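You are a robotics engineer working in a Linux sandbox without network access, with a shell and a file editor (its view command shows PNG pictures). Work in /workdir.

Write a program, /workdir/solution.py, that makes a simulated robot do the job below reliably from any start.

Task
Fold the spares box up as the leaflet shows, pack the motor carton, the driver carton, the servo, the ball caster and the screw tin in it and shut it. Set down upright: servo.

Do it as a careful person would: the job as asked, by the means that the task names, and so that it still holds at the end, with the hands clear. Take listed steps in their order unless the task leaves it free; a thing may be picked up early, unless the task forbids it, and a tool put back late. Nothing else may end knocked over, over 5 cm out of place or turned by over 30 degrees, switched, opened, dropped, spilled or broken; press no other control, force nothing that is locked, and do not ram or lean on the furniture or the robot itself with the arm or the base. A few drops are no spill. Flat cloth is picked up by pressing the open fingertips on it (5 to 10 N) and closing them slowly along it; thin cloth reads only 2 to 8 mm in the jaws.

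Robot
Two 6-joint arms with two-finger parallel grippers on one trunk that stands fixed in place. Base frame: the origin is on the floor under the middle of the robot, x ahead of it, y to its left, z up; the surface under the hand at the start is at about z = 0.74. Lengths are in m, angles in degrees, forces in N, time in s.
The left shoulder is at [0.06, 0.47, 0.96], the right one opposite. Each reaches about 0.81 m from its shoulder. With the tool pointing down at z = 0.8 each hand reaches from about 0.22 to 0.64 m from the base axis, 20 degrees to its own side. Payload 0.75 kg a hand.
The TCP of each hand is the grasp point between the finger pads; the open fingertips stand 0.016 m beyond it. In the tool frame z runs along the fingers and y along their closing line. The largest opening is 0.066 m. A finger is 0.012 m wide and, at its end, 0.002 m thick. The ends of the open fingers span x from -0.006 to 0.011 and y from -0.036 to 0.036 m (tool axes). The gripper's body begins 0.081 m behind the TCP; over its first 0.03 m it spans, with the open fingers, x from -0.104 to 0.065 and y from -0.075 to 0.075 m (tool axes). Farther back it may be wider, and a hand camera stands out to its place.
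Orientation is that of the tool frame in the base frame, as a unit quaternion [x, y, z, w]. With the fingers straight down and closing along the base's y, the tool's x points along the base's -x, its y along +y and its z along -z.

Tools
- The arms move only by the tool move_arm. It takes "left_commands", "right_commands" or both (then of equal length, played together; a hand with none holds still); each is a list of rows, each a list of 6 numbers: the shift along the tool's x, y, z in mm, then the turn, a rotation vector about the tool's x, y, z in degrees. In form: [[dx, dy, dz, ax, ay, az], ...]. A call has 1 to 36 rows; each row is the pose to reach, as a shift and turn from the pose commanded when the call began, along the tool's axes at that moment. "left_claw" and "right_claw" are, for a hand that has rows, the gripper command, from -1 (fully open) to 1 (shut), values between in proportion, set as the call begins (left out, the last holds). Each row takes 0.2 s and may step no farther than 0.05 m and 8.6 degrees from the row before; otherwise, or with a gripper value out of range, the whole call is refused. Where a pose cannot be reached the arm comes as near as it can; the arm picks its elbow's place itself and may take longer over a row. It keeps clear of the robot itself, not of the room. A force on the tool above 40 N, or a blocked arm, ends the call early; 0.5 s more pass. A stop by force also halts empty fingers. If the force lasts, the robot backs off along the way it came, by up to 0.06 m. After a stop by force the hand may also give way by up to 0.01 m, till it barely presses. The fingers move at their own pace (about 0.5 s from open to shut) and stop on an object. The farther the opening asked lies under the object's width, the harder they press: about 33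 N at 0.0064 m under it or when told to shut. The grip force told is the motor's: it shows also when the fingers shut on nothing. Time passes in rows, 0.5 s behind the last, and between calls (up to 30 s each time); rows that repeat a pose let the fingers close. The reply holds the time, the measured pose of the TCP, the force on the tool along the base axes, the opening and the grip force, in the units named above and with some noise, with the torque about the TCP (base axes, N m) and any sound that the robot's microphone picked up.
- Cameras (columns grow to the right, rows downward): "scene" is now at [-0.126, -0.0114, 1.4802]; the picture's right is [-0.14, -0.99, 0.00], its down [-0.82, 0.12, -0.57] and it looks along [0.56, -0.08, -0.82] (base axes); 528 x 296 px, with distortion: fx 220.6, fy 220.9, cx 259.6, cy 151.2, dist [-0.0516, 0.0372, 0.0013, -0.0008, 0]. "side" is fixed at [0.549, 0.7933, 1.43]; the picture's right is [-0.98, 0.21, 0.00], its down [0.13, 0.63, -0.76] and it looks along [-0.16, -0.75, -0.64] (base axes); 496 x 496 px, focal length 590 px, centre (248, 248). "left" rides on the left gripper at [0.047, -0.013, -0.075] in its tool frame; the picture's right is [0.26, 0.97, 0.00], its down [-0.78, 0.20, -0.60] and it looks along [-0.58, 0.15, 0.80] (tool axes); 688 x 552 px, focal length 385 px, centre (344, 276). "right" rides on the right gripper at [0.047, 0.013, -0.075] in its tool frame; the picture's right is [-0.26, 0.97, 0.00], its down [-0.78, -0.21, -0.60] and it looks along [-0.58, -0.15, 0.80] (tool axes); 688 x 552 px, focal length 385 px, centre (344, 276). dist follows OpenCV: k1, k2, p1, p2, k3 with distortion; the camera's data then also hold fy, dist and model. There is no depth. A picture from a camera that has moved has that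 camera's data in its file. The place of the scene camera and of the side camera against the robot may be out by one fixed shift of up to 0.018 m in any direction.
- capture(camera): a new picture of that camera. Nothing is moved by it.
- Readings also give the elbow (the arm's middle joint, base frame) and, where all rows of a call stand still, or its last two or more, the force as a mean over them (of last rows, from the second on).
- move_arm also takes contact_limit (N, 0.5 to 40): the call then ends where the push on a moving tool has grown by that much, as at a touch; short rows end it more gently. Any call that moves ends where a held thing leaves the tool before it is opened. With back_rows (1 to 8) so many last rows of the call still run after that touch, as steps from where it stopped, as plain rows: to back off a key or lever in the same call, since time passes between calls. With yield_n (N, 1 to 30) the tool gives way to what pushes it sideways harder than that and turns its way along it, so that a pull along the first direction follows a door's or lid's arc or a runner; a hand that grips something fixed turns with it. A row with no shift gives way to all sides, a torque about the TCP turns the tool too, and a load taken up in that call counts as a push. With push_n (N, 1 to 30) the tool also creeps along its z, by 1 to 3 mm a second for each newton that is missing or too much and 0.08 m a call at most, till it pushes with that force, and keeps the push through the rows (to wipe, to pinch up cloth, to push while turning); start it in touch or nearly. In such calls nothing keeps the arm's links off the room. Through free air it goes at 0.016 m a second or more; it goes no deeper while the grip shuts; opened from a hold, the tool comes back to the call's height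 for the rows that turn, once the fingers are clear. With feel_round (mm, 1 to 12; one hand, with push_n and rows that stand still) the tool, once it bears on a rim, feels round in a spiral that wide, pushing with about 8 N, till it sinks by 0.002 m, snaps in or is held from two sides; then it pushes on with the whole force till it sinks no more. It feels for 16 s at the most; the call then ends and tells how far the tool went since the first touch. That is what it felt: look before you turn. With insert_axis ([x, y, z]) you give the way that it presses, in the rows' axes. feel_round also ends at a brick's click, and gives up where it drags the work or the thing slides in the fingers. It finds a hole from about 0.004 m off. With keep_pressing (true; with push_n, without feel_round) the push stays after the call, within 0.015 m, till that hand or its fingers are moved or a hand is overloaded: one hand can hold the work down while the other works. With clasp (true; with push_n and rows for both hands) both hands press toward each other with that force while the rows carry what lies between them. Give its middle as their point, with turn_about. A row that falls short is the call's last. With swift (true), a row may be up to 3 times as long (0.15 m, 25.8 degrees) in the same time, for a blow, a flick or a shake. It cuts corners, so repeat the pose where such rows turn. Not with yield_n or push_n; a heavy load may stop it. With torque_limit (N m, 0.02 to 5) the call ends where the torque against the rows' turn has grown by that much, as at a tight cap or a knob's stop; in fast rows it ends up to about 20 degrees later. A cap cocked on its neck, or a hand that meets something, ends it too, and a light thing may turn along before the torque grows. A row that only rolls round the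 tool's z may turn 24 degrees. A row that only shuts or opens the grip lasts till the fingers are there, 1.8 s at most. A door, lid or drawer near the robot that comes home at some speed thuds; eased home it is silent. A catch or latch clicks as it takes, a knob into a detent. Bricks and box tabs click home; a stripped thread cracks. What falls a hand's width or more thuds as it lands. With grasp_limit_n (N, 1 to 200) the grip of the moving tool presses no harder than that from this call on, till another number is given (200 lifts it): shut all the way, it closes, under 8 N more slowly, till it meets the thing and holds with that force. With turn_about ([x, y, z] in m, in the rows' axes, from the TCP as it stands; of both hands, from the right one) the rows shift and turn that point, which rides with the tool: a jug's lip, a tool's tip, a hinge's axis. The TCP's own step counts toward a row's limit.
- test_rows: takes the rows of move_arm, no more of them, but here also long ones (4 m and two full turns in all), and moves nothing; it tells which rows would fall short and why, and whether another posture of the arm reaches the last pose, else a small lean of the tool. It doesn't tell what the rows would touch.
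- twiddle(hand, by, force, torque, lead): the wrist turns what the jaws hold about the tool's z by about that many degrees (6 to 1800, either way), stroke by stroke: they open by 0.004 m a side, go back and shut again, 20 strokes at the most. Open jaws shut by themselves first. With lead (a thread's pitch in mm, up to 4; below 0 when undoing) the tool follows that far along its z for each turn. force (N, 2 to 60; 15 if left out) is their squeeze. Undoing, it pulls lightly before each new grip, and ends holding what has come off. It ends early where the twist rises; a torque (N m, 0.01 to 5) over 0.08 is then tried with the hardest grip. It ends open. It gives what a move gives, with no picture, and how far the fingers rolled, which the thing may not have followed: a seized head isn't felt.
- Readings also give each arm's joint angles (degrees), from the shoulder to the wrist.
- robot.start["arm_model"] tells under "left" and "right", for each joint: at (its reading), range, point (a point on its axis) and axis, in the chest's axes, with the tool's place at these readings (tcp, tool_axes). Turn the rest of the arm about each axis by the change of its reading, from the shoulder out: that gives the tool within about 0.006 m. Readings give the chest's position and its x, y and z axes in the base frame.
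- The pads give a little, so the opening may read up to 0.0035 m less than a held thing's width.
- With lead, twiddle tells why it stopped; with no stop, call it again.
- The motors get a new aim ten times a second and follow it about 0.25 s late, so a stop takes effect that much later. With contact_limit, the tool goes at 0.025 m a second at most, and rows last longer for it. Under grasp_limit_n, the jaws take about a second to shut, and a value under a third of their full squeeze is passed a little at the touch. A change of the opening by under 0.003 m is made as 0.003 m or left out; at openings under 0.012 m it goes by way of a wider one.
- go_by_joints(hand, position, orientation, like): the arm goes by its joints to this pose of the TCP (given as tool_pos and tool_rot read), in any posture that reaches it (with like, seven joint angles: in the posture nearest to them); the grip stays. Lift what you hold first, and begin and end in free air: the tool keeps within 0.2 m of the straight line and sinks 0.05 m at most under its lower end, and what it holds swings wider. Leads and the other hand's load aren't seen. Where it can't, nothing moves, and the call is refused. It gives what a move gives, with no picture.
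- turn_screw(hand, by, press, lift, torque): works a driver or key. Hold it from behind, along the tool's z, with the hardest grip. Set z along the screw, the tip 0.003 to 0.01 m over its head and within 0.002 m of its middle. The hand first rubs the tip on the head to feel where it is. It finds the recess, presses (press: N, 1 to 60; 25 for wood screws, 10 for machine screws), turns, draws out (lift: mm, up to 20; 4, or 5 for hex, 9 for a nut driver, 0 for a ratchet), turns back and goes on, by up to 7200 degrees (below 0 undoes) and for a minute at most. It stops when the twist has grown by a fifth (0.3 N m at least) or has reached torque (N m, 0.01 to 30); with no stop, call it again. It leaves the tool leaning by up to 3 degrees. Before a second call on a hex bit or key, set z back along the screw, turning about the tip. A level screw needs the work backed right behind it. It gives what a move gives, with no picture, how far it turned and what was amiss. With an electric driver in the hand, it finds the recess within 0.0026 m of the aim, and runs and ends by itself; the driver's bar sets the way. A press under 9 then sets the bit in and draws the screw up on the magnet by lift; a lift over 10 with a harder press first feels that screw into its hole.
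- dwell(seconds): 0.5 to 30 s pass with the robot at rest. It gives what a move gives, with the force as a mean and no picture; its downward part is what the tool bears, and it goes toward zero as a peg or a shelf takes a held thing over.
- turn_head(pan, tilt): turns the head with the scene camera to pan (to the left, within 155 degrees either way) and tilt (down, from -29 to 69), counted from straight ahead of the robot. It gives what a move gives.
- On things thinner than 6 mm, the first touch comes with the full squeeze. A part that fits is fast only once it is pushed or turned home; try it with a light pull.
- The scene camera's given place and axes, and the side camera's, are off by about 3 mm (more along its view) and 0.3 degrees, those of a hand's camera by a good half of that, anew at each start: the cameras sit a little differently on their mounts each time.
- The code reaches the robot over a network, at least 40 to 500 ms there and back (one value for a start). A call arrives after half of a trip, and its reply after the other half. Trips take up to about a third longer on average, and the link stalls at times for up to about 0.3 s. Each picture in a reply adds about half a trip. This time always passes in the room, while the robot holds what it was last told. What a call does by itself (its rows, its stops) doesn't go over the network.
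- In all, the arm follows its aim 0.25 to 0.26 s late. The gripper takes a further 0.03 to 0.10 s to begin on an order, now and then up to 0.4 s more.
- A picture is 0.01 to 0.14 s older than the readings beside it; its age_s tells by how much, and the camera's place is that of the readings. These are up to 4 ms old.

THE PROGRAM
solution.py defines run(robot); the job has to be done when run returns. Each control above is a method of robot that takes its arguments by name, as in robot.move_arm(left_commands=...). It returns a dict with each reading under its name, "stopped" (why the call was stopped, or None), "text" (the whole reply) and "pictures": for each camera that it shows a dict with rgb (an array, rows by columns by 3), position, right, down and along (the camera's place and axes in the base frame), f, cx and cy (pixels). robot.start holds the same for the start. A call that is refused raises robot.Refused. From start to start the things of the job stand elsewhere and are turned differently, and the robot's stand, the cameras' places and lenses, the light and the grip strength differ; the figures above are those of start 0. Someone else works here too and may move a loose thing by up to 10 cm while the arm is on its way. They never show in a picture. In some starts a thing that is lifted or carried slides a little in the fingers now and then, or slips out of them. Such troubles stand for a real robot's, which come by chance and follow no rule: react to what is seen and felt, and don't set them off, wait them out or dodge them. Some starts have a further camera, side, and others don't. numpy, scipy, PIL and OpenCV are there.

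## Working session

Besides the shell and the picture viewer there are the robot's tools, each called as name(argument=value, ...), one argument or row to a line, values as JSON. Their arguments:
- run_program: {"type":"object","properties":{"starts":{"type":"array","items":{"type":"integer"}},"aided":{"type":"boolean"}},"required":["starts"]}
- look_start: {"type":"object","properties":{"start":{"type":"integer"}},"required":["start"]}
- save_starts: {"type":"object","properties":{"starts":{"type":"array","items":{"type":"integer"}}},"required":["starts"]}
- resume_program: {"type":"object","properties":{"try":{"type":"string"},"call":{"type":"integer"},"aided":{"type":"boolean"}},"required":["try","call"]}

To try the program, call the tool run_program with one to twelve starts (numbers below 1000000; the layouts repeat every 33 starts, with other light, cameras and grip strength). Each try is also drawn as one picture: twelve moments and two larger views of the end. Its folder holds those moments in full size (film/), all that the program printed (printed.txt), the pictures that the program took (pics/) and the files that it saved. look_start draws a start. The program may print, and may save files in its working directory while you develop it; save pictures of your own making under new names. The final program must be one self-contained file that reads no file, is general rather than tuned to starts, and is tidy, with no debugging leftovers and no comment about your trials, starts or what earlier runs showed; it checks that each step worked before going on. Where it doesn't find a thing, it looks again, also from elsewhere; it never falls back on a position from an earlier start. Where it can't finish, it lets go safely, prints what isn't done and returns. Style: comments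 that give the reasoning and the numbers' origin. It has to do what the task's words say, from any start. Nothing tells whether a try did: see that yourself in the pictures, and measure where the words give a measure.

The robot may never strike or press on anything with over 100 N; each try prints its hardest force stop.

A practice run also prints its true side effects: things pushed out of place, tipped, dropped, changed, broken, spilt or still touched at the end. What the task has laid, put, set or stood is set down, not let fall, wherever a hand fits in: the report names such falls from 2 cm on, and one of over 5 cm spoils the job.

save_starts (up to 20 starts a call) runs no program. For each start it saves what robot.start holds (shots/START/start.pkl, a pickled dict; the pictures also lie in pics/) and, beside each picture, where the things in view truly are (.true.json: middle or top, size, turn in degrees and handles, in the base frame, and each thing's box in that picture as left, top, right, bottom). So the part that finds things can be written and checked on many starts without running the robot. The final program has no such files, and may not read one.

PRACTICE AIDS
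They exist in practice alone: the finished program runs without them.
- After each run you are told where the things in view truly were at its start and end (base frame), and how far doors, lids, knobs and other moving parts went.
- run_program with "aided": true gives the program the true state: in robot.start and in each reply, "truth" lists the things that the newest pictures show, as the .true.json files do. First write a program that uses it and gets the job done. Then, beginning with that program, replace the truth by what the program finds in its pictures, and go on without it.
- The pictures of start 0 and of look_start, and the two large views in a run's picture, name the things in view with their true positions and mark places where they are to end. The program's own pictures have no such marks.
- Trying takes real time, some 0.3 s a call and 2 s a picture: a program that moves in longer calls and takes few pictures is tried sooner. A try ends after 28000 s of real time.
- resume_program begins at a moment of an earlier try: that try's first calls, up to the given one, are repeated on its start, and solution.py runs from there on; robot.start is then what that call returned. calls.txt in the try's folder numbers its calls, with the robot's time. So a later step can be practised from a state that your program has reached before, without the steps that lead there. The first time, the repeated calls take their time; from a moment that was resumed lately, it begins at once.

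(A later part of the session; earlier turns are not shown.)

```bash
cd /workdir; cat src/g_items.py
```

```text
# ---------------------------------------------------------------- the things to pack

def block(length, width, low, high):
    return np.array(list(product((-length / 2, length / 2), (-width / 2, width / 2), (low, high)))) / 1000


def drum(length, width, low, high):
    return np.array([(length / 2 * np.cos(a), width / 2 * np.sin(a), z)
                     for a in np.arange(0, 360, 20) * DEG for z in (low, high)]) / 1000


# Colour, whether the part that is gripped is round, its width (m), the convex parts (long side
# along x), a white patch on top (x, height, diameter) and the place in the box (mm). The places
# leave room for the fingers between the columns and for the lid's flap in front; the rear ones
# come first, since the hand leans forward.
Thing = namedtuple("Thing", "colour round width parts patch slot")
THINGS = {
    "screw tin": Thing("red", True, 0.042, [drum(42, 42, 0, 20)], (0, 20, 23), (-46, 40)),
    "ball caster": Thing("metal", True, 0.025, [drum(46, 27, 0, 2), drum(25, 25, 0, 18)], None, (6, 42)),
    "motor carton": Thing("green", False, 0.030, [block(70, 30, 0, 30)], None, (52, 10)),
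    "driver carton": Thing("blue", False, 0.042, [block(55, 42, 0, 18)], None, (-46, -18)),
    "servo": Thing("black", False, 0.020, [block(40, 20, 0, 27), block(54, 20, 18, 21)], (10.5, 31, 20), (6, -18)),
}
WORK_X, WORK_Y = 0.535, -0.112      # the blank and the hands that fold it sweep the table up to here
GRIP = 20               # N: enough against sliding, and gentle with the cartons


def marks(c, colour):
    """+1 where the picture has that colour, -1 where it has the ground's, 0 where it cannot tell."""
    # Tints against a neutral grey; the table has -0.25 and -0.47.
    green, blue, light = np.log(c[..., 1] / c[..., 0]) - 0.25, np.log(c[..., 2] / c[..., 0]) - 0.47, c[..., 1]
    kinds = {"green": np.minimum((green - 0.15) / 0.15, (green - blue - 0.03) / 0.06),
             "blue": np.minimum((blue - 0.25) / 0.15, (blue - green - 0.08) / 0.08),
             "red": (-green - 0.45) / 0.12}
    coloured = np.max(list(kinds.values()), 0) > 0
    grey = ~coloured & (blue > -0.27)
    # Metal is told from card and bench by being brighter or darker than what is around it.
    level = np.log(light / (cv2.medianBlur(np.uint8(np.clip(light * 60, 1, 255)), 61) / 60))
    even = cv2.blur(np.float32(grey), (61, 61)) > 0.6
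    kinds["metal"] = np.where(grey & (light > 0.5) & ~(even & (abs(level) < 0.13)), 1, -1)
    kinds["black"] = np.maximum((0.4 - light) / 0.1, np.minimum((1.05 - light) / 0.2, (blue + 0.32) / 0.08))
    kinds["white"] = np.minimum((light - 0.8) / 0.3, (blue + 0.37) / 0.1)
    mark = np.clip(kinds[colour], -1, 1)
    mark[coloured & (mark < 0 if colour in ("green", "blue", "red") else True) | (light < 0.03)] = 0
    return np.float32(mark)


def locate(view, name, near, reach, cell=0.001, allowed=None):
    """Slide the thing's outline over the picture, within reach of a pose: best score (to 1) and pose."""
    thing, middle, m = THINGS[name], np.r_[near[:2, 3], TABLE], int(0.085 / cell)
    s = np.arange(-m - int(reach / cell), m + int(reach / cell) + 1) * cell
    P = middle + np.stack(np.meshgrid(s, s, [0], indexing="ij"), -1)[:, :, 0]
    c, P = view.colours(view.project(P)), P[m:-m, m:-m]
    seen, white = marks(c, thing.colour), marks(c, "white")
    barred = 0 if allowed is None else ~lookup(allowed, P.reshape(-1, 3)).reshape(P.shape[:2])

    def shadow(T, parts):
        shape = np.zeros((2 * m + 1, 2 * m + 1), np.float32)
        for part in parts:
            Q = (cast(apply(T, part), view.camera[:3, 3]) - middle)[:, 1::-1] / cell + m
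            cv2.fillConvexPoly(shape, cv2.convexHull(np.round(Q * 8).astype(np.int32)), 1, shift=3)
        return shape

    found = []
    for a in range(0, {"red": 1, "black": 360}.get(thing.colour, 180), 3 if cell < 0.002 else 10):
        T = pose(turn(UP, a * DEG), middle)
        shape, score = shadow(T, thing.parts), -1.0 * barred
        ring = cv2.dilate(shape, np.ones((2 * int(0.0095 / cell) + 1,) * 2)) - shape
        if thing.patch:
            x, z, size = thing.patch
            patch, core = (shadow(T, [drum(d, d, z, z) + (x / 1000, 0, 0)]) for d in (size + 2500 * cell, size - 3000 * cell))
            shape *= 1 - patch
            score = score + (cv2.matchTemplate(white, core / core.sum(), cv2.TM_CCORR) - 1) / 5
        score = score + cv2.matchTemplate(seen, shape / shape.sum() - ring / ring.sum(), cv2.TM_CCORR) / 2
        at = np.unravel_index(score.argmax(), score.shape)
        found.append((score[at], pose(T[:3, :3], P[at])))
    return max(found, key=lambda f: f[0])


def footprint(name, T, margin=0.0):
    size = np.ptp(np.vstack(THINGS[name].parts), axis=0) / 2 + margin
    if THINGS[name].round:
        return apply(T, drum(2000 * size[0], 2000 * size[0], 0, 0)[::2])
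    return apply(T, np.array([(-1, -1), (0, -1), (1, -1), (1, 1), (0, 1), (-1, 1)]) @ np.diag(size)[:2])


def tall(name):
    return np.vstack(THINGS[name].parts)[:, 2].max()


def hold(name, width, back, flip, aside):
    """Tool pose with the jaws along y round the thing, the hand leaning `back` along x and `aside`."""
    R = turn(U, aside * DEG) @ tool_axes([np.sin(back * DEG), 0, -np.cos(back * DEG)], flip * V)
    low = 0.007 + 0.004 * np.sin(back * DEG) + (width / 2 + 0.01) * abs(np.sin(aside * DEG))
    middle = np.array([0, 0, max(0.6 * tall(name), low + 0.004)])       # the pads cross the thing about there
    return pose(R, middle + R[:, 2] * (middle[2] - low) / -R[2, 2] - R @ TIP)


# The thing's pose once it is in the jaws, the tool's pose against it, its width between the pads,
# the opening that goes round it, and the hand's lean.
Grasp = namedtuple("Grasp", "cost start tool width opening lean")


class Packer(Folder):
    """Finds the loose things and moves them with the right hand. self.things holds their poses."""

    def __init__(self, robot):
        super().__init__(robot)
        self.things, self.packed = {}, set()

    def map_table(self):
        for hand in HANDS:
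            self.away(hand)
        self.survey(self.view("scene"))

    def without_box(self, view):
        """Black the box out: its shaded walls and bright floor would pass for servo or caster."""
        view.rgb[cv2.dilate(view.cover(faces(self.box, self.angles)), np.ones((3, 3))) > 0] = 0.01
        return view

    def vacant(self, name):
        """The cells where that thing could stand: within reach, and not taken by anything else."""
        taken = faces(self.box, self.angles) + [footprint(n, T, 0.012) for n, T in self.things.items() if n != name]
        near = np.linalg.norm(GRID - self.arms["right"].shoulder, axis=2) < 0.92
        return near & (self.ground == 0) & (GRID[..., 0] > 0.24) & (GRID[..., 0] < 0.76) \
            & (GRID[..., 1] > self.seam - 0.2) & (grid_cover(taken) == 0)

    def view_of(self, target, distance):
        """The right hand's picture of a point, or None if it cannot get there."""
        T = self.viewpoint("right", target, distance)
        if T is not None:
            self.away("left")
            self.rise("right")
            self.travel("right", T)
            return self.view("right")

    def inspect(self, name, near):
        """Measure a thing from close by; False if it is not there."""
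        view = self.view_of(near[:3, 3] + UP * 0.01, 0.22)
        score, T = locate(self.without_box(view), name, near, 0.04, allowed=self.vacant(name)) if view else (0, None)
        self.note("inspect %s %.2f" % (name, score))
        self.things.pop(name, None)
        if score > 0.42:
            self.things[name] = T
        return name in self.things

    def find(self, name, view):
        """Find a thing in a wide view. There it is some ten pixels across, which is enough to
        confirm its place; a new place is only believed after a close look."""
        was, allowed = self.things.get(name), self.vacant(name)
        if was is not None and name not in self.packed:
            score, T = locate(view, name, was, 0.012, 0.003, allowed)
            if score > 0.24 and apart(T, was)[0] < 0.009 or self.inspect(name, was):
                return True
        for _ in range(3):
            score, T = locate(view, name, on_table(0.48, -0.12, 0), 0.3, 0.003, allowed)
            self.note("find %s %.2f" % (name, score))
            if score < 0.2:
                break
            if self.inspect(name, T):
                return True
            allowed &= np.linalg.norm(GRID - T[:3, 3], axis=2) > 0.04
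        return False

    def wide_views(self):
        self.away("right")
        yield self.without_box(self.view("scene"))
        for x, y in ((0.58, -0.14), (0.38, -0.12), (0.55, 0.06), (0.5, -0.3)):
            view = self.view_of(np.array([x, y, TABLE]), 0.36)
            if view:
                yield self.without_box(view)

    def find_all(self, names):
        """Look with the head, then with the right hand from high above. Returns what is missing."""
        # Any grey spot looks a little like the caster, so it is sought where no other thing is.
        names = sorted(names, key=lambda n: n == "ball caster")
        missing = [name for name, views in zip(names, tee(self.wide_views(), len(names)))
                   if not any(self.find(name, view) for view in views)]
        self.away("right")
        return missing

    def look_inside(self, name, view):
        """The thing's pose on the box's floor, or None."""
        P = apply(inv(self.box), GRID)
        others = [footprint(n, self.slot(n), 0.004) for n in self.packed - {name}]
        floor = (abs(P[..., 0]) < 0.08) & (abs(P[..., 1]) < 0.064) & (grid_cover(others) == 0)
        near, reach, least = (self.slot(name), 0.015, 0.25) if name in self.packed else (self.box, 0.08, 0.35)
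        score, T = locate(view, name, near, reach, allowed=floor)
        self.note("in box %s %.2f %s %s" % (name, score, name in self.packed, ((inv(self.slot(name)) @ T)[:2, 3] * 1000).round()))
        return shifted(T, UP * CARD / 1000) if score > least else None

    def put_down(self):
        arm = self.arms["right"]
        self.follow({"right": [shifted(arm.now, UP * (TABLE + 0.008 - apply(arm.now, TIP)[2]))]}, contact_limit=15)

    def clutter(self, but):
        """Heights of all that the fingers have to keep clear of when they take that thing."""
        heights = 0.02 * (~self.plain & (GRID[..., 1] < self.seam - 0.02))
        heights[grid_cover([footprint(but, self.things[but], 0.03)]) > 0] = 0
        inside = self.things[but][2, 3] > TABLE + 0.001
        heights = np.maximum(heights, self.heights(0, 1 if inside else 4))
        for name, T in self.things.items():
            if name != but:
                heights = np.maximum(heights, grid_cover([footprint(name, T, 0.006)]) * (tall(name) + 0.006))
        return heights

    def handy(self, T):
        return (hand_points(T)[-len(HULL):, 2].min() > TABLE + 0.015
                and all(self.reaches("right", shifted(T, UP * z)) for z in (0, 0.06)))

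    def grasps(self, name, square):
        """Ways to take the thing: `square` across it, or else end to end or at a slant."""
        thing, heights, found = THINGS[name], self.clutter(name), []
        slants = [(0, 0)] if square else list(product((0,) if thing.round else range(-45, 46, 15), (0, -8, 8, -15, 15)))
        out = unit((self.things[name][:3, 3] - self.arms["right"].shoulder) * (1, 1, 0))
        for spin, (skew, aside) in product(range(0, 360, 30 if thing.round else 180 if square else 90), slants):
            endwise = spin % 180 and not thing.round
            width = np.ptp(np.vstack(thing.parts)[:, 0]) if endwise else thing.width
            opening = (width + 0.01) / np.cos(skew * DEG) + 0.012 * abs(np.tan(skew * DEG))
            # The closing jaws turn the thing square to them.
            start, facing = self.things[name] @ pose(turn(UP, skew * DEG)), pose(turn(UP, spin * DEG))
            if opening > OPEN + 0.003 or (start @ facing)[:3, 0] @ out < -0.3:
                continue
            opening = min(opening + 0.008, OPEN)
            for back, flip in product(range(0, 57, 8), (1, -1)):
                G = facing @ hold(name, width, back, flip, aside)
                short = max(0, -self.room(start @ G, heights, opening))
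                if short < 0.012 and self.handy(start @ G):
                    cost = 0.3 * back + 1.5 * abs(skew) + 3 * abs(aside) + 20 * bool(endwise) + 4000 * short
                    # A round thing has no side of its own: it is taken to face the hand.
                    found.append(Grasp(cost, start @ facing, inv(facing) @ G, width, opening, back) if not endwise
                                 else Grasp(cost, start, G, width, opening, back))
        return found

    def route(self, name, start, goal, G):
        """Poses of the thing on a low way to the goal, so that it would not fall far; or None."""
        arm, heights = self.arms["right"], self.heights()
        short = wrap(rotvec(inv(start) @ goal)[2])
        for via, spin in product((None, (0.46, -0.17), (0.52, -0.26)), (short, short - 2 * np.pi * np.sign(short))):
            stops = np.array([start[:2, 3], via or start[:2, 3], goal[:2, 3]])
            run = np.r_[0, np.cumsum(np.linalg.norm(np.diff(stops, axis=0), axis=1) + 1e-6)]
            way = [pose(turn(UP, s * spin) @ start[:3, :3], [*(np.interp(s * run[-1], run, c) for c in stops.T), TABLE])
                   for s in np.linspace(0, 1, 2 + int(max(run[-1] / 0.025, abs(spin) / (7 * DEG))))]
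            lift = np.array([lookup(heights, footprint(name, T)).max() for T in way])
            if lift[2:-1].max(initial=0) > 0.07:
                continue
            lift = np.minimum(np.maximum.reduce([lift, np.r_[lift[1:], 0], np.r_[0, lift[:-1]]]), 0.048) + 0.01
            way = [shifted(T, UP * z) for T, z in zip(way, lift)]
            joints = np.array([arm.posture(T @ G) for T in way])
            if (abs(np.diff(joints, axis=0)).max() < 30 * DEG and min(self.room(T @ G, heights, 0.04) for T in way) > 0
                    and all(self.reaches("right", T @ G) for T in way)):
                return [start, *way, goal]

    def plan(self, name, grasps, goals, heights=None):
        """The best grasp and way to one of the goals (cost, pose)."""
        options = sorted(product(grasps, goals),
                         key=lambda o: o[0].cost + o[1][0] + 3 * abs(rotvec(inv(o[0].start) @ o[1][1])[2]))
        fitting = ((grasp, goal) for grasp, (_, goal) in options[:1500]
                   if (heights is None or self.room(goal @ grasp.tool, heights, grasp.width + 0.012) > 0)
                   and self.handy(goal @ grasp.tool))
        for grasp, goal in islice(fitting, 40):
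            way = self.route(name, grasp.start, goal, grasp.tool)
            if way:
                return grasp, way

    def shift(self, name, grasp, way):
        """Take the thing and carry it along the way."""
        hand, arm, G = "right", self.arms["right"], grasp.tool
        T = grasp.start @ G
        self.rise(hand)
        self.travel(hand, self.above(T, least=0.06))
        self.follow({hand: [shifted(T, UP * 0.035)]}, claws={hand: grasp.opening}, free=True, grasp_limit_n=200)
        score, seen = locate(self.view(hand, grasp.opening), name, self.things[name], 0.02)
        self.note("before %s %.2f %.1f" % (name, score, 1000 * apart(seen, self.things[name])[0]))
        if score < 0.2 or score > 0.65 and apart(seen, self.things[name])[0] > 0.008:
            raise Upset(f"the {name} has been moved")
        self.follow({hand: [T]}, step=0.01)
        if not self.settle(hand, T, 0.002, 2) and apart(arm.now, T)[0] > 0.006:
            raise Upset(f"the fingers do not get down beside the {name}")
        self.grip(hand, 0, rows=6, grasp_limit_n=GRIP)
        self.note("got", hand)
        if not grasp.width - 0.005 < arm.width < grasp.opening - 0.004:
            raise Upset(f"the {name} is not between the fingers")
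        self.load, held = name, min(arm.width, grasp.width)
        self.follow({hand: [W @ G for W in way[1:-1]]}, step=0.025, hold=0, relax=False)
        self.note("over", hand)
        if arm.width < held - 0.012:
            raise Upset(f"the {name} has slipped")
        self.follow({hand: [shifted(way[-1] @ G, UP * 0.012)]}, step=0.015, hold=0, relax=False, onward=True)
        self.follow({hand: [way[-1] @ G]}, step=0.004, onward=True)
        self.settle(hand, way[-1] @ G, 0.003, 1)
        self.note("put", hand)
        self.load, self.things[name] = None, way[-1]
        self.grip(hand, max(arm.width, grasp.width) + 0.009, grasp_limit_n=200)
        self.rise(hand)

    def in_the_way(self, name):
        P = footprint(name, self.things[name])
        return np.any((P[:, 0] < WORK_X) & (P[:, 1] > WORK_Y))

    def free_spots(self, name):
        """Bare places aside from the work, as (cost, pose), the long side towards the right shoulder."""
        x, y, shoulder = GRID[..., 0], GRID[..., 1], self.arms["right"].shoulder
        free = (self.plain | (grid_cover([footprint(name, self.things[name], 0.025)]) > 0) & (y > self.seam)) & (self.heights(0) == 0)
        free &= grid_cover([footprint(n, T) for n, T in self.things.items() if n != name] or [GRID[:1, 0]]) == 0
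        half = np.ptp(np.vstack(THINGS[name].parts)[:, 0]) / 2
        space = cv2.distanceTransform(np.uint8(free), cv2.DIST_L2, 5) * CELL - half
        out = np.hypot(x - shoulder[0], y - shoulder[1])
        cost = (1500 * np.clip(0.024 - space, 0, 1) + 150 * np.clip(out - 0.58, 0, 1) + 8 * (y < self.seam + 0.02) * (1 + 3 * (name == "ball caster"))
                + 40 * np.linalg.norm(GRID - self.things[name][:3, 3], axis=2))
        cost[(space < 0.006) | (x < 0.27) | (x < WORK_X + half + 0.016) & (y > WORK_Y - half - 0.016) | (y > -0.03) | (y < self.seam - 0.17) | (out > 0.7) | (out < 0.33)] = np.inf
        spots = []
        while len(spots) < 30 and np.isfinite(cost.min()):
            at = np.unravel_index(cost.argmin(), cost.shape)
            bearing = np.degrees(np.arctan2(y[at] - shoulder[1], x[at] - shoulder[0]))
            # A hand that leans far back can only come near with the wrist turned aside.
            spots += [(cost[at] + abs(a) * (0.1 + 0.6 * (out[at] > 0.58)), on_table(x[at], y[at], bearing + a))
                      for a in (0, -45, 45)]
            cost[np.hypot(x - x[at], y - y[at]) < 0.03] = np.inf
        return spots

    def park(self, name):
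        """Put the thing on a free spot. If no square grasp is in reach, a slanting one will do."""
        spots = self.free_spots(name)
        for square in (True, False):
            plan = self.plan(name, self.grasps(name, square), spots, self.clutter(name))
            if plan:
                self.shift(name, *plan)
                return True
        return False

    def slot(self, name):
        return self.box @ pose(turn(UP, 90 * DEG), np.r_[THINGS[name].slot, CARD] / 1000)

    def stow(self, name):
        """Put the thing in its place in the box, or at least more handily; False if it cannot be moved."""
        # The hand leans over the front wall, which leaves less room at the front places.
        most = min(25 + 0.35 * (THINGS[name].slot[1] + 18), 40)
        plan = self.plan(name, [g for g in self.grasps(name, True) if g.lean <= most], [(0, self.slot(name))])
        if not plan:
            return self.park(name)
        self.shift(name, *plan)
        self.packed.add(name)
        return True
```

```bash
cd /workdir; cat src/a_head.py src/b_arm.py src/c_box.py
```

```text
import re
from collections import namedtuple
from functools import partial
from itertools import islice, product, tee

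import numpy as np
import cv2
from scipy.spatial.transform import Rotation as Rot

HANDS = ("left", "right")
TABLE = 0.74            # height of the table top, as the task gives it
UP = np.array([0.0, 0.0, 1.0])
DEG = np.pi / 180


class GiveUp(Exception):
    """A step could not be done, even after trying again."""


class Upset(Exception):
    """Something unexpected has happened: let go, look again and start the step anew."""


# ---------------------------------------------------------------- geometry

def unit(v):
    v = np.asarray(v, float)
    return v / np.linalg.norm(v, axis=-1, keepdims=True)


def turn(axis, angle):
    """Rotation matrix about a unit axis (Rodrigues), angle in radians."""
    x, y, z = axis
    k = np.array([[0, -z, y], [z, 0, -x], [-y, x, 0]])
    return np.eye(3) + np.sin(angle) * k + (1 - np.cos(angle)) * (k @ k)


def rotvec(R):
    return cv2.Rodrigues(np.ascontiguousarray(R[:3, :3]))[0][:, 0]


def pose(R=None, p=(0, 0, 0)):
    T = np.eye(4)
    if R is not None:
        T[:3, :3] = R
    T[:3, 3] = p
    return T


def twist(x):
    """Pose from a shift and a rotation vector."""
    return pose(cv2.Rodrigues(np.array(x[3:6], float))[0], x[:3])


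def inv(T):
    R = T[:3, :3].T
    return pose(R, -R @ T[:3, 3])


def apply(T, P):
    return np.asarray(P, float) @ T[:3, :3].T + T[:3, 3]


def shifted(T, d):
    return pose(T[:3, :3], T[:3, 3] + d)


def blend(A, B, s):
    R = A[:3, :3] @ cv2.Rodrigues(s * rotvec(A[:3, :3].T @ B[:3, :3]))[0]
    return pose(R, (1 - s) * A[:3, 3] + s * B[:3, 3])


def apart(A, B):
    """Distance and angle between two poses."""
    return np.linalg.norm(A[:3, 3] - B[:3, 3]), np.linalg.norm(rotvec(A[:3, :3].T @ B[:3, :3]))


def wrap(a):
    return (a + np.pi) % (2 * np.pi) - np.pi


def tool_axes(along, closing):
    """Tool orientation: fingers along `along`, closing line nearest to `closing`."""
    z = unit(along)
    y = unit(closing - z * np.dot(closing, z))
    return np.stack([np.cross(y, z), y, z], 1)


# ---------------------------------------------------------------- the arms

JOINTS = [0, 1, 3, 4, 5, 6]     # the third joint of the readings is a dummy
TIP = np.array([0.005, 0.0, 0.016])    # end of the shut fingers in the tool frame
OPEN = 0.066
WRIST = 0.2             # from the TCP back to where the three wrist axes meet


class Arm:
    """Kinematics of one arm, the errors of its readings and the friction of its joints."""

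    # Spread of the error terms before anything is seen: joint zeros (6), shift (3) and
    # tilt (2) of the base, sag of shoulder and elbow per N m (2), scale of the waist (1),
    # and the seat of the hand camera (6). They follow the task's "millimetres and degrees".
    SPREAD = np.r_[np.array([1.2, 1.5, 1.5, 3, 3, 3]) * DEG, [0.004] * 3, [0.5 * DEG] * 2,
                   [0.06 * DEG] * 2, 0.006, [0.0016] * 3, [0.2 * DEG] * 3]

    STIFF = np.array([120.0, 265, 227, 25, 60, 20])     # N m per radian of each joint

    def __init__(self, start, hand):
        self.hand = hand
        self.side = 1 if hand == "left" else -1
        model, chest = start["arm_model"][hand], np.array(start["chest position"])
        self.q0 = np.radians(model["at"])[JOINTS]
        self.points = np.array(model["point"])[JOINTS] + chest
        self.axes = unit(np.array(model["axis"])[JOINTS])
        self.limits = np.radians(model["range"])[JOINTS]
        self.home = pose(Rot.from_matrix(np.array(model["tool_axes"]).T).as_matrix(),
                         model["tcp"] + chest)
        self.shoulder = self.points[1]
        self.mount = pose(Rot.from_euler("ZXZ", [-90 - 14.83 * self.side, 36.65, 180],
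                                         degrees=True).as_matrix(),
                          (0.0474, -0.0126 * self.side, -0.0753))
        self.errors = np.zeros(len(self.SPREAD))
        self.q = self.q0.copy()
        self.command = self.home.copy()     # pose that the motors were last told
        self.goal = None                    # true pose last aimed at
        self.width = start[hand + "_width"]
        self.force = np.zeros(3)
        # Command less reading while a joint turns up or down; refined from every free move.
        self.lag_up = np.radians([0.18, -0.12, 0.06, 0.35, 0.3, 0.15])
        self.lag_down = np.radians([-0.22, -2.45, -0.8, -0.25, -0.35, -0.3])

    def chain(self, q):
        """Nominal tool pose, and each joint's point and axis."""
        R, t = np.eye(3), np.zeros(3)
        points, axes = np.empty((6, 3)), np.empty((6, 3))
        for j in range(6):
            p = self.points[j]
            points[j], axes[j] = R @ p + t, R @ self.axes[j]
            r = turn(self.axes[j], q[j] - self.q0[j])
            t = t + R @ (p - r @ p)
            R = R @ r
        return pose(R, t) @ self.home, points, axes

    def weight(self, q):
        """Rough torque of the arm's own weight on shoulder and elbow (N m)."""
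        _, points, _ = self.chain(q)
        radial = unit(points[4] - points[1] - UP * (points[4] - points[1])[2])
        r = (points - points[1]) @ radial
        elbow = 9.81 * (0.7 * (r[3] - r[2]) + 0.75 * (r[5] - r[2]))
        return np.array([elbow + 9.81 * 1.9 * r[2], elbow])

    def actual(self, q, errors=None):
        """True tool pose at the joint readings q."""
        e = self.errors if errors is None else errors
        bent = q + e[:6]
        bent[0] += e[13] * (q[0] - 0.9)
        bent[1:3] += e[11:13] * (self.weight(q) - (7.0, 3.0))
        base = twist(np.r_[0, 0, 0, e[9:11], 0])
        base[:3, 3] = e[6:9] + self.shoulder - base[:3, :3] @ self.shoulder
        return base @ self.chain(bent)[0]

    def camera(self, q, errors=None):
        e = self.errors if errors is None else errors
        return self.actual(q, e) @ self.mount @ twist(e[14:20])

    def nominal_joints(self, T, q, rounds=40):
        """Damped Newton steps to the joints at which the nominal tool is at T."""
        q = q.copy()
        for _ in range(rounds):
            C, points, axes = self.chain(q)
            miss = np.r_[T[:3, 3] - C[:3, 3], 0.2 * rotvec(T[:3, :3] @ C[:3, :3].T)]
            if miss @ miss < 1e-9:
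                break
            J = np.vstack([np.cross(axes, C[:3, 3] - points).T, 0.2 * axes.T])
            step = np.linalg.solve(J.T @ J + 2e-5 * np.eye(6), J.T @ miss)
            q = np.clip(q + step * min(1, 0.4 / max(abs(step).max(), 1e-9)), *self.limits.T)
        return q, np.linalg.norm(miss)

    def posture(self, T):
        """Joints for T with the elbow up and the wrist bent down, in closed form."""
        centre = T[:3, 3] - WRIST * T[:3, 2]
        q = np.r_[self.q0[0], 0.3, 1.1, 0, 0, 0]
        for _ in range(12):
            _, points, axes = self.chain(q)
            J = np.cross(axes[:3], points[4] - points[:3]).T
            step = np.linalg.solve(J.T @ J + 1e-4 * np.eye(3), J.T @ (centre - points[4]))
            q[:3] = np.clip(q[:3] + np.clip(step, -0.5, 0.5), *self.limits[:3].T)
        C, _, axes = self.chain(q)
        F = np.stack([axes[3], axes[4], np.cross(axes[3], axes[4])], 1)
        q[3:] = Rot.from_matrix(F.T @ T[:3, :3] @ C[:3, :3].T @ F).as_euler("XYX")
        q[5] *= np.sign(axes[3] @ axes[5])
        return np.clip(q, *self.limits.T)

    def solve(self, T, q=None):
        """Joint readings at which the tool truly is at T, and the miss left over."""
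        q = self.q if q is None else q
        for _ in range(6):
            aim = T @ inv(self.actual(q)) @ self.chain(q)[0]
            last, (q, miss) = q, self.nominal_joints(aim, q)
            if abs(q - last).max() < 0.004:
                break
        return q, miss

    def read(self, reply):
        """The pose reading is finer than the joint readings, so it is used to refine them."""
        h = self.hand
        T = pose(Rot.from_quat(reply[h + "_tool_rot"]).as_matrix(), reply[h + "_tool_pos"])
        q = np.radians(reply[h + "_joint angles"])[JOINTS]
        C, points, axes = self.chain(q)
        w = np.array([1 / 1e-4] * 3 + [1 / 1e-3] * 3)
        J = np.vstack([np.cross(axes, C[:3, 3] - points).T, axes.T]) * w[:, None]
        miss = np.r_[T[:3, 3] - C[:3, 3], rotvec(T[:3, :3] @ C[:3, :3].T)] * w
        self.q = q + np.linalg.solve(J.T @ J + np.eye(6) / 1e-3 ** 2, J.T @ miss)
        self.width = reply[h + "_width"]
        self.force = np.array(reply.get(h + "_mean force", reply[h + "_contact_force"]), float)

    @property
    def now(self):
        return self.actual(self.q)

    def lags(self, q):
        """Middle and half width of the band of lags in which the joints stick.

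        The shoulder sags with the weight on it, and half of its friction grows likewise.
        """
        load = np.ones(6)
        load[1] = self.weight(q)[0] / 7.0
        return (self.lag_up + self.lag_down) / 2 * load, (self.lag_up - self.lag_down) / 4 * (1 + load)

    def commands(self, poses, hold, relax, push=None, firm=True):
        """Motor poses that lead the tool through the true poses in spite of friction.

        A joint starts to turn only when its command leads it by the lag, so the lag is
        added in the direction in which each joint has to go. With `relax` the command
        then returns to the middle of that band, where the joints do not creep.
        """
        q = at = self.q
        lead = np.zeros(6)
        moved = np.zeros(6)
        out = []
        for T in poses:
            q, miss = self.solve(T, q)
            if miss > 0.004:
                raise Upset(f"the {self.hand} arm cannot reach {T[:3, 3].round(3)}")
            step = q - at
            go = abs(step) > 0.04 * DEG
            moved = np.where(go, np.where(np.sign(step) == lead, moved, 0) + abs(step), moved)
            lead = np.where(go, np.sign(step), lead)
            at = np.where(go, q, at)
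            sag, band = self.lags(q)
            bend = np.zeros(6)
            if push is not None:
                C, points, axes = self.chain(q)
                bend = np.cross(axes, apply(C, TIP) - points) @ push / self.STIFF
                if firm:
                    lead[1] = np.sign(bend[1])
            out.append(self.chain(q + bend + sag + lead * band)[0])
        self.aim = (q, lead, moved)
        out += [out[-1]] * hold
        if relax:
            out.append(self.chain(q + sag)[0])
        return out

    def learn(self):
        """Refine the lags from where a move through free air has ended."""
        q, lead, moved = self.aim
        miss = np.clip(q - self.q, -0.6 * DEG, 0.6 * DEG)
        gain = np.where(moved > 1.0 * DEG, 0.25, 0.0)
        self.lag_up += gain * miss * (lead > 0)
        self.lag_down += gain * miss * (lead < 0)
        self.lag_down = np.minimum(self.lag_down, self.lag_up)


def line(A, poses, step, angle=7 * DEG):
    """Poses from A through `poses`, no more than `step` apart."""
    out = []
    for B in poses:
        d, a = apart(A, B)
        n = int(max(d / step, a / angle) - 1e-6) + 1
        out += [blend(A, B, (i + 1) / n) for i in range(n)]
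        A = B
    return out


class Body:
    """Moves the two arms in terms of true poses."""

    def __init__(self, robot):
        self.robot = robot
        self.arms = {h: Arm(robot.start, h) for h in HANDS}
        self.load = None        # the loose thing that is being carried
        self.clicks = 0
        self.take(robot.start)

    def take(self, reply):
        self.reply = reply
        self.clicks += sum(t.count("click") for t in reply["text"].splitlines() if t.startswith("heard"))
        for arm in self.arms.values():
            arm.read(reply)
        return reply

    def send(self, commands, claws=None, **extra):
        """Play motor poses; the shorter list waits at its end. False if a touch ended them."""
        todo = [{h: c[min(i, len(c) - 1)] for h, c in commands.items()}
                for i in range(max(map(len, commands.values())))]
        while todo:
            rows, last = [], {h: self.arms[h].command for h in commands}
            for nxt in todo:
                # A row may step 0.05 m and 8.6 degrees; longer steps are split.
                gaps = [apart(last[h], nxt[h]) for h in nxt]
                k = int(max(max(d / 0.048, a / (8.3 * DEG)) for d, a in gaps)) + 1
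                rows += [{h: blend(last[h], nxt[h], (j + 1) / k) for h in nxt} for j in range(k)]
                last = nxt
            rows, todo, call = rows[:36], rows[36:], dict(extra)
            for h in commands:
                origin = inv(self.arms[h].command)
                steps = [origin @ row[h] for row in rows]
                call[h + "_commands"] = [np.r_[E[:3, 3] * 1000, rotvec(E) / DEG].tolist() for E in steps]
                self.arms[h].command = rows[-1][h]
                if claws and h in claws:
                    call[h + "_claw"] = float(np.clip(1 - 2 * claws[h] / OPEN, -1, 1))
            reply = self.take(self.robot.move_arm(**call))
            why = reply["stopped"] or ("out of reach" in reply["text"] and "a pose is out of reach")
            if why:
                for arm in self.arms.values():
                    arm.command = arm.chain(arm.q)[0]
                row = re.search(r"stopped in row (\d+)", reply["text"])
                # Card that slides between the pads is reported as lost; the move goes on.
                if "held thing" in why and row and not self.load:
                    todo = rows[int(row[1]) - 1:] + todo
                elif "contact_limit" in extra and "held thing" not in why:
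                    return False
                else:
                    raise Upset(why)
        return True

    def follow(self, paths, step=0.03, claws=None, hold=1, relax=True, free=False, push={}, onward=False, firm=True, **extra):
        """Lead each hand through its true poses. `free` says that nothing is touched."""
        commands = {}
        for h, poses in paths.items():
            arm = self.arms[h]
            commands[h] = arm.commands(line(arm.goal if onward else arm.now, poses, step), hold, relax and h not in push, push.get(h), firm)
            arm.goal = poses[-1]
        done = self.send(commands, claws, **extra)
        if done and free:
            for h in paths:
                self.arms[h].learn()
        return done

    def press(self, hand, poses, push=(0, 0, 0), most=20, claws=None, **extra):
        """Go from pose to pose against a spring, finding the force it takes from the arm's give."""
        arm, push = self.arms[hand], np.array(push, float)
        for T in poses:
            if not self.follow({hand: [T]}, step=0.008, onward=True, push={hand: push}, hold=0, claws=claws, firm=False, **extra):
                break
            C, points, axes = arm.chain(arm.q)
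            J = np.cross(axes, apply(C, TIP) - points)
            push = push + 0.6 * np.linalg.solve(J.T / arm.STIFF @ J, apply(T, TIP) - apply(arm.now, TIP))
            push *= min(1, most / max(np.linalg.norm(push), 1e-6))
            self.note("  press %s %s" % (push.round(), (1000 * (apply(arm.now, TIP) - apply(T, TIP))).round()), hand)
        return push

    def settle(self, hand, T, within=0.001, tries=3):
        """Repeat the aim until the readings put the fingertips within reach of it."""
        arm = self.arms[hand]
        for _ in range(tries):
            if np.linalg.norm(apply(arm.now, TIP) - apply(T, TIP)) < within:
                return True
            self.follow({hand: [T]})
        return False

    def jump(self, hand, T):
        """Go by the joints through free air; this also fixes what the motors are told."""
        arm = self.arms[hand]
        self.swing(hand, arm.solve(T, arm.posture(T))[0])
        arm.goal = T

    def swing(self, hand, q, depth=3):
        arm = self.arms[hand]
        C = arm.chain(q + arm.lags(q)[0])[0]
        try:
            self.take(self.robot.go_by_joints(hand=hand, position=C[:3, 3].tolist(),
                                              orientation=Rot.from_matrix(C[:3, :3]).as_quat().tolist(),
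                                              like=np.insert(np.degrees(q), 2, 0).tolist()))
        except self.robot.Refused as refusal:
            # A wide swing is refused; its halves stay nearer to their straight lines.
            if not depth:
                raise Upset(f"the {hand} arm finds no way") from refusal
            self.swing(hand, (arm.q + q) / 2, depth - 1)
            return self.swing(hand, q, depth - 1)
        arm.command = C

    def grip(self, hand, width, rows=3, **extra):
        self.send({hand: [self.arms[hand].command] * rows}, {hand: width}, **extra)


# ---------------------------------------------------------------- the blank

# Box frame, in mm: origin under the middle of the floor, u across towards the side wall
# that is far from the robot, v towards the lid, z up. Sizes were measured on the blank.
CARD = 3.0
U, V, Z = np.eye(3)
NEAR, FAR, FRONT, REAR = -1, 1, -1, 1


def mirrored(half):
    return half + [(-u, v) for u, v in reversed(half)]


def blank():
    """Each panel's parent, a point of its crease, its way out from there and its outline."""
    panels = {
        "floor": (None, (0, 0), V, mirrored([(91.5, -76.5), (91.5, 76.5)])),
        "front": ("floor", (0, -76.5), -V, mirrored([(94.3, -121.5), (94.3, -76.5)])),
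        "rim": ("front", (0, -121.5), -V, mirrored([(89.9, -128.5), (90, -121.5)])),
        "inner": ("rim", (0, -128.5), -V, mirrored([(33, -171.7), (35, -175), (67, -175), (69, -171.7),
                                                    (87.3, -171.7), (89.9, -128.5)])),
        "back": ("floor", (0, 76.5), V, mirrored([(92.5, 76.5), (92.5, 121.7)])),
        "lid": ("back", (0, 121.7), V, mirrored([(88.2, 121.7), (88.2, 265)])),
        "flap": ("lid", (0, 265), V, mirrored([(82.7, 265), (70.7, 302)])),
    }
    for s in (NEAR, FAR):
        def flip(points):
            return [(s * u, v) for u, v in points[::s]]
        panels["side", s] = ("floor", (91.5 * s, 0), s * U,
                             flip([(91.5, -74.3), (137.5, -74.3), (137.5, 74.3), (91.5, 74.3)]))
        panels["ear", s, FRONT] = (("side", s), (115 * s, -73.5), -V, flip(
            [(95.7, -132.3), (125.5, -132.3), (136, -112.3), (136, -73.5), (95.7, -73.5)]))
        panels["ear", s, REAR] = (("side", s), (115 * s, 73.5), V, flip(
            [(95.2, 73.5), (135.7, 73.5), (135.7, 106), (125.7, 126.2), (95.2, 126.2)]))
        panels["wing", s] = ("lid", (87 * s, 200), s * U, flip(
            [(87, 128), (95, 129.8), (103, 135), (110, 143), (117, 154), (124.7, 167.5),
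             (124.7, 243.8), (87, 258.5)]))
    return panels


PANELS = blank()
CREASES = list(PANELS)[1:]


def fold(angles):
    """Where each panel of the flat blank goes (4 x 4, mm) at these crease angles (degrees)."""
    frames = {"floor": np.eye(4)}
    for name in CREASES:
        parent, point, out, _ = PANELS[name]
        R = turn(np.cross(out, Z), angles.get(name, 0) * DEG)
        p = np.r_[point, CARD / 2]
        frames[name] = frames[parent] @ pose(R, p - R @ p)
    return frames
```

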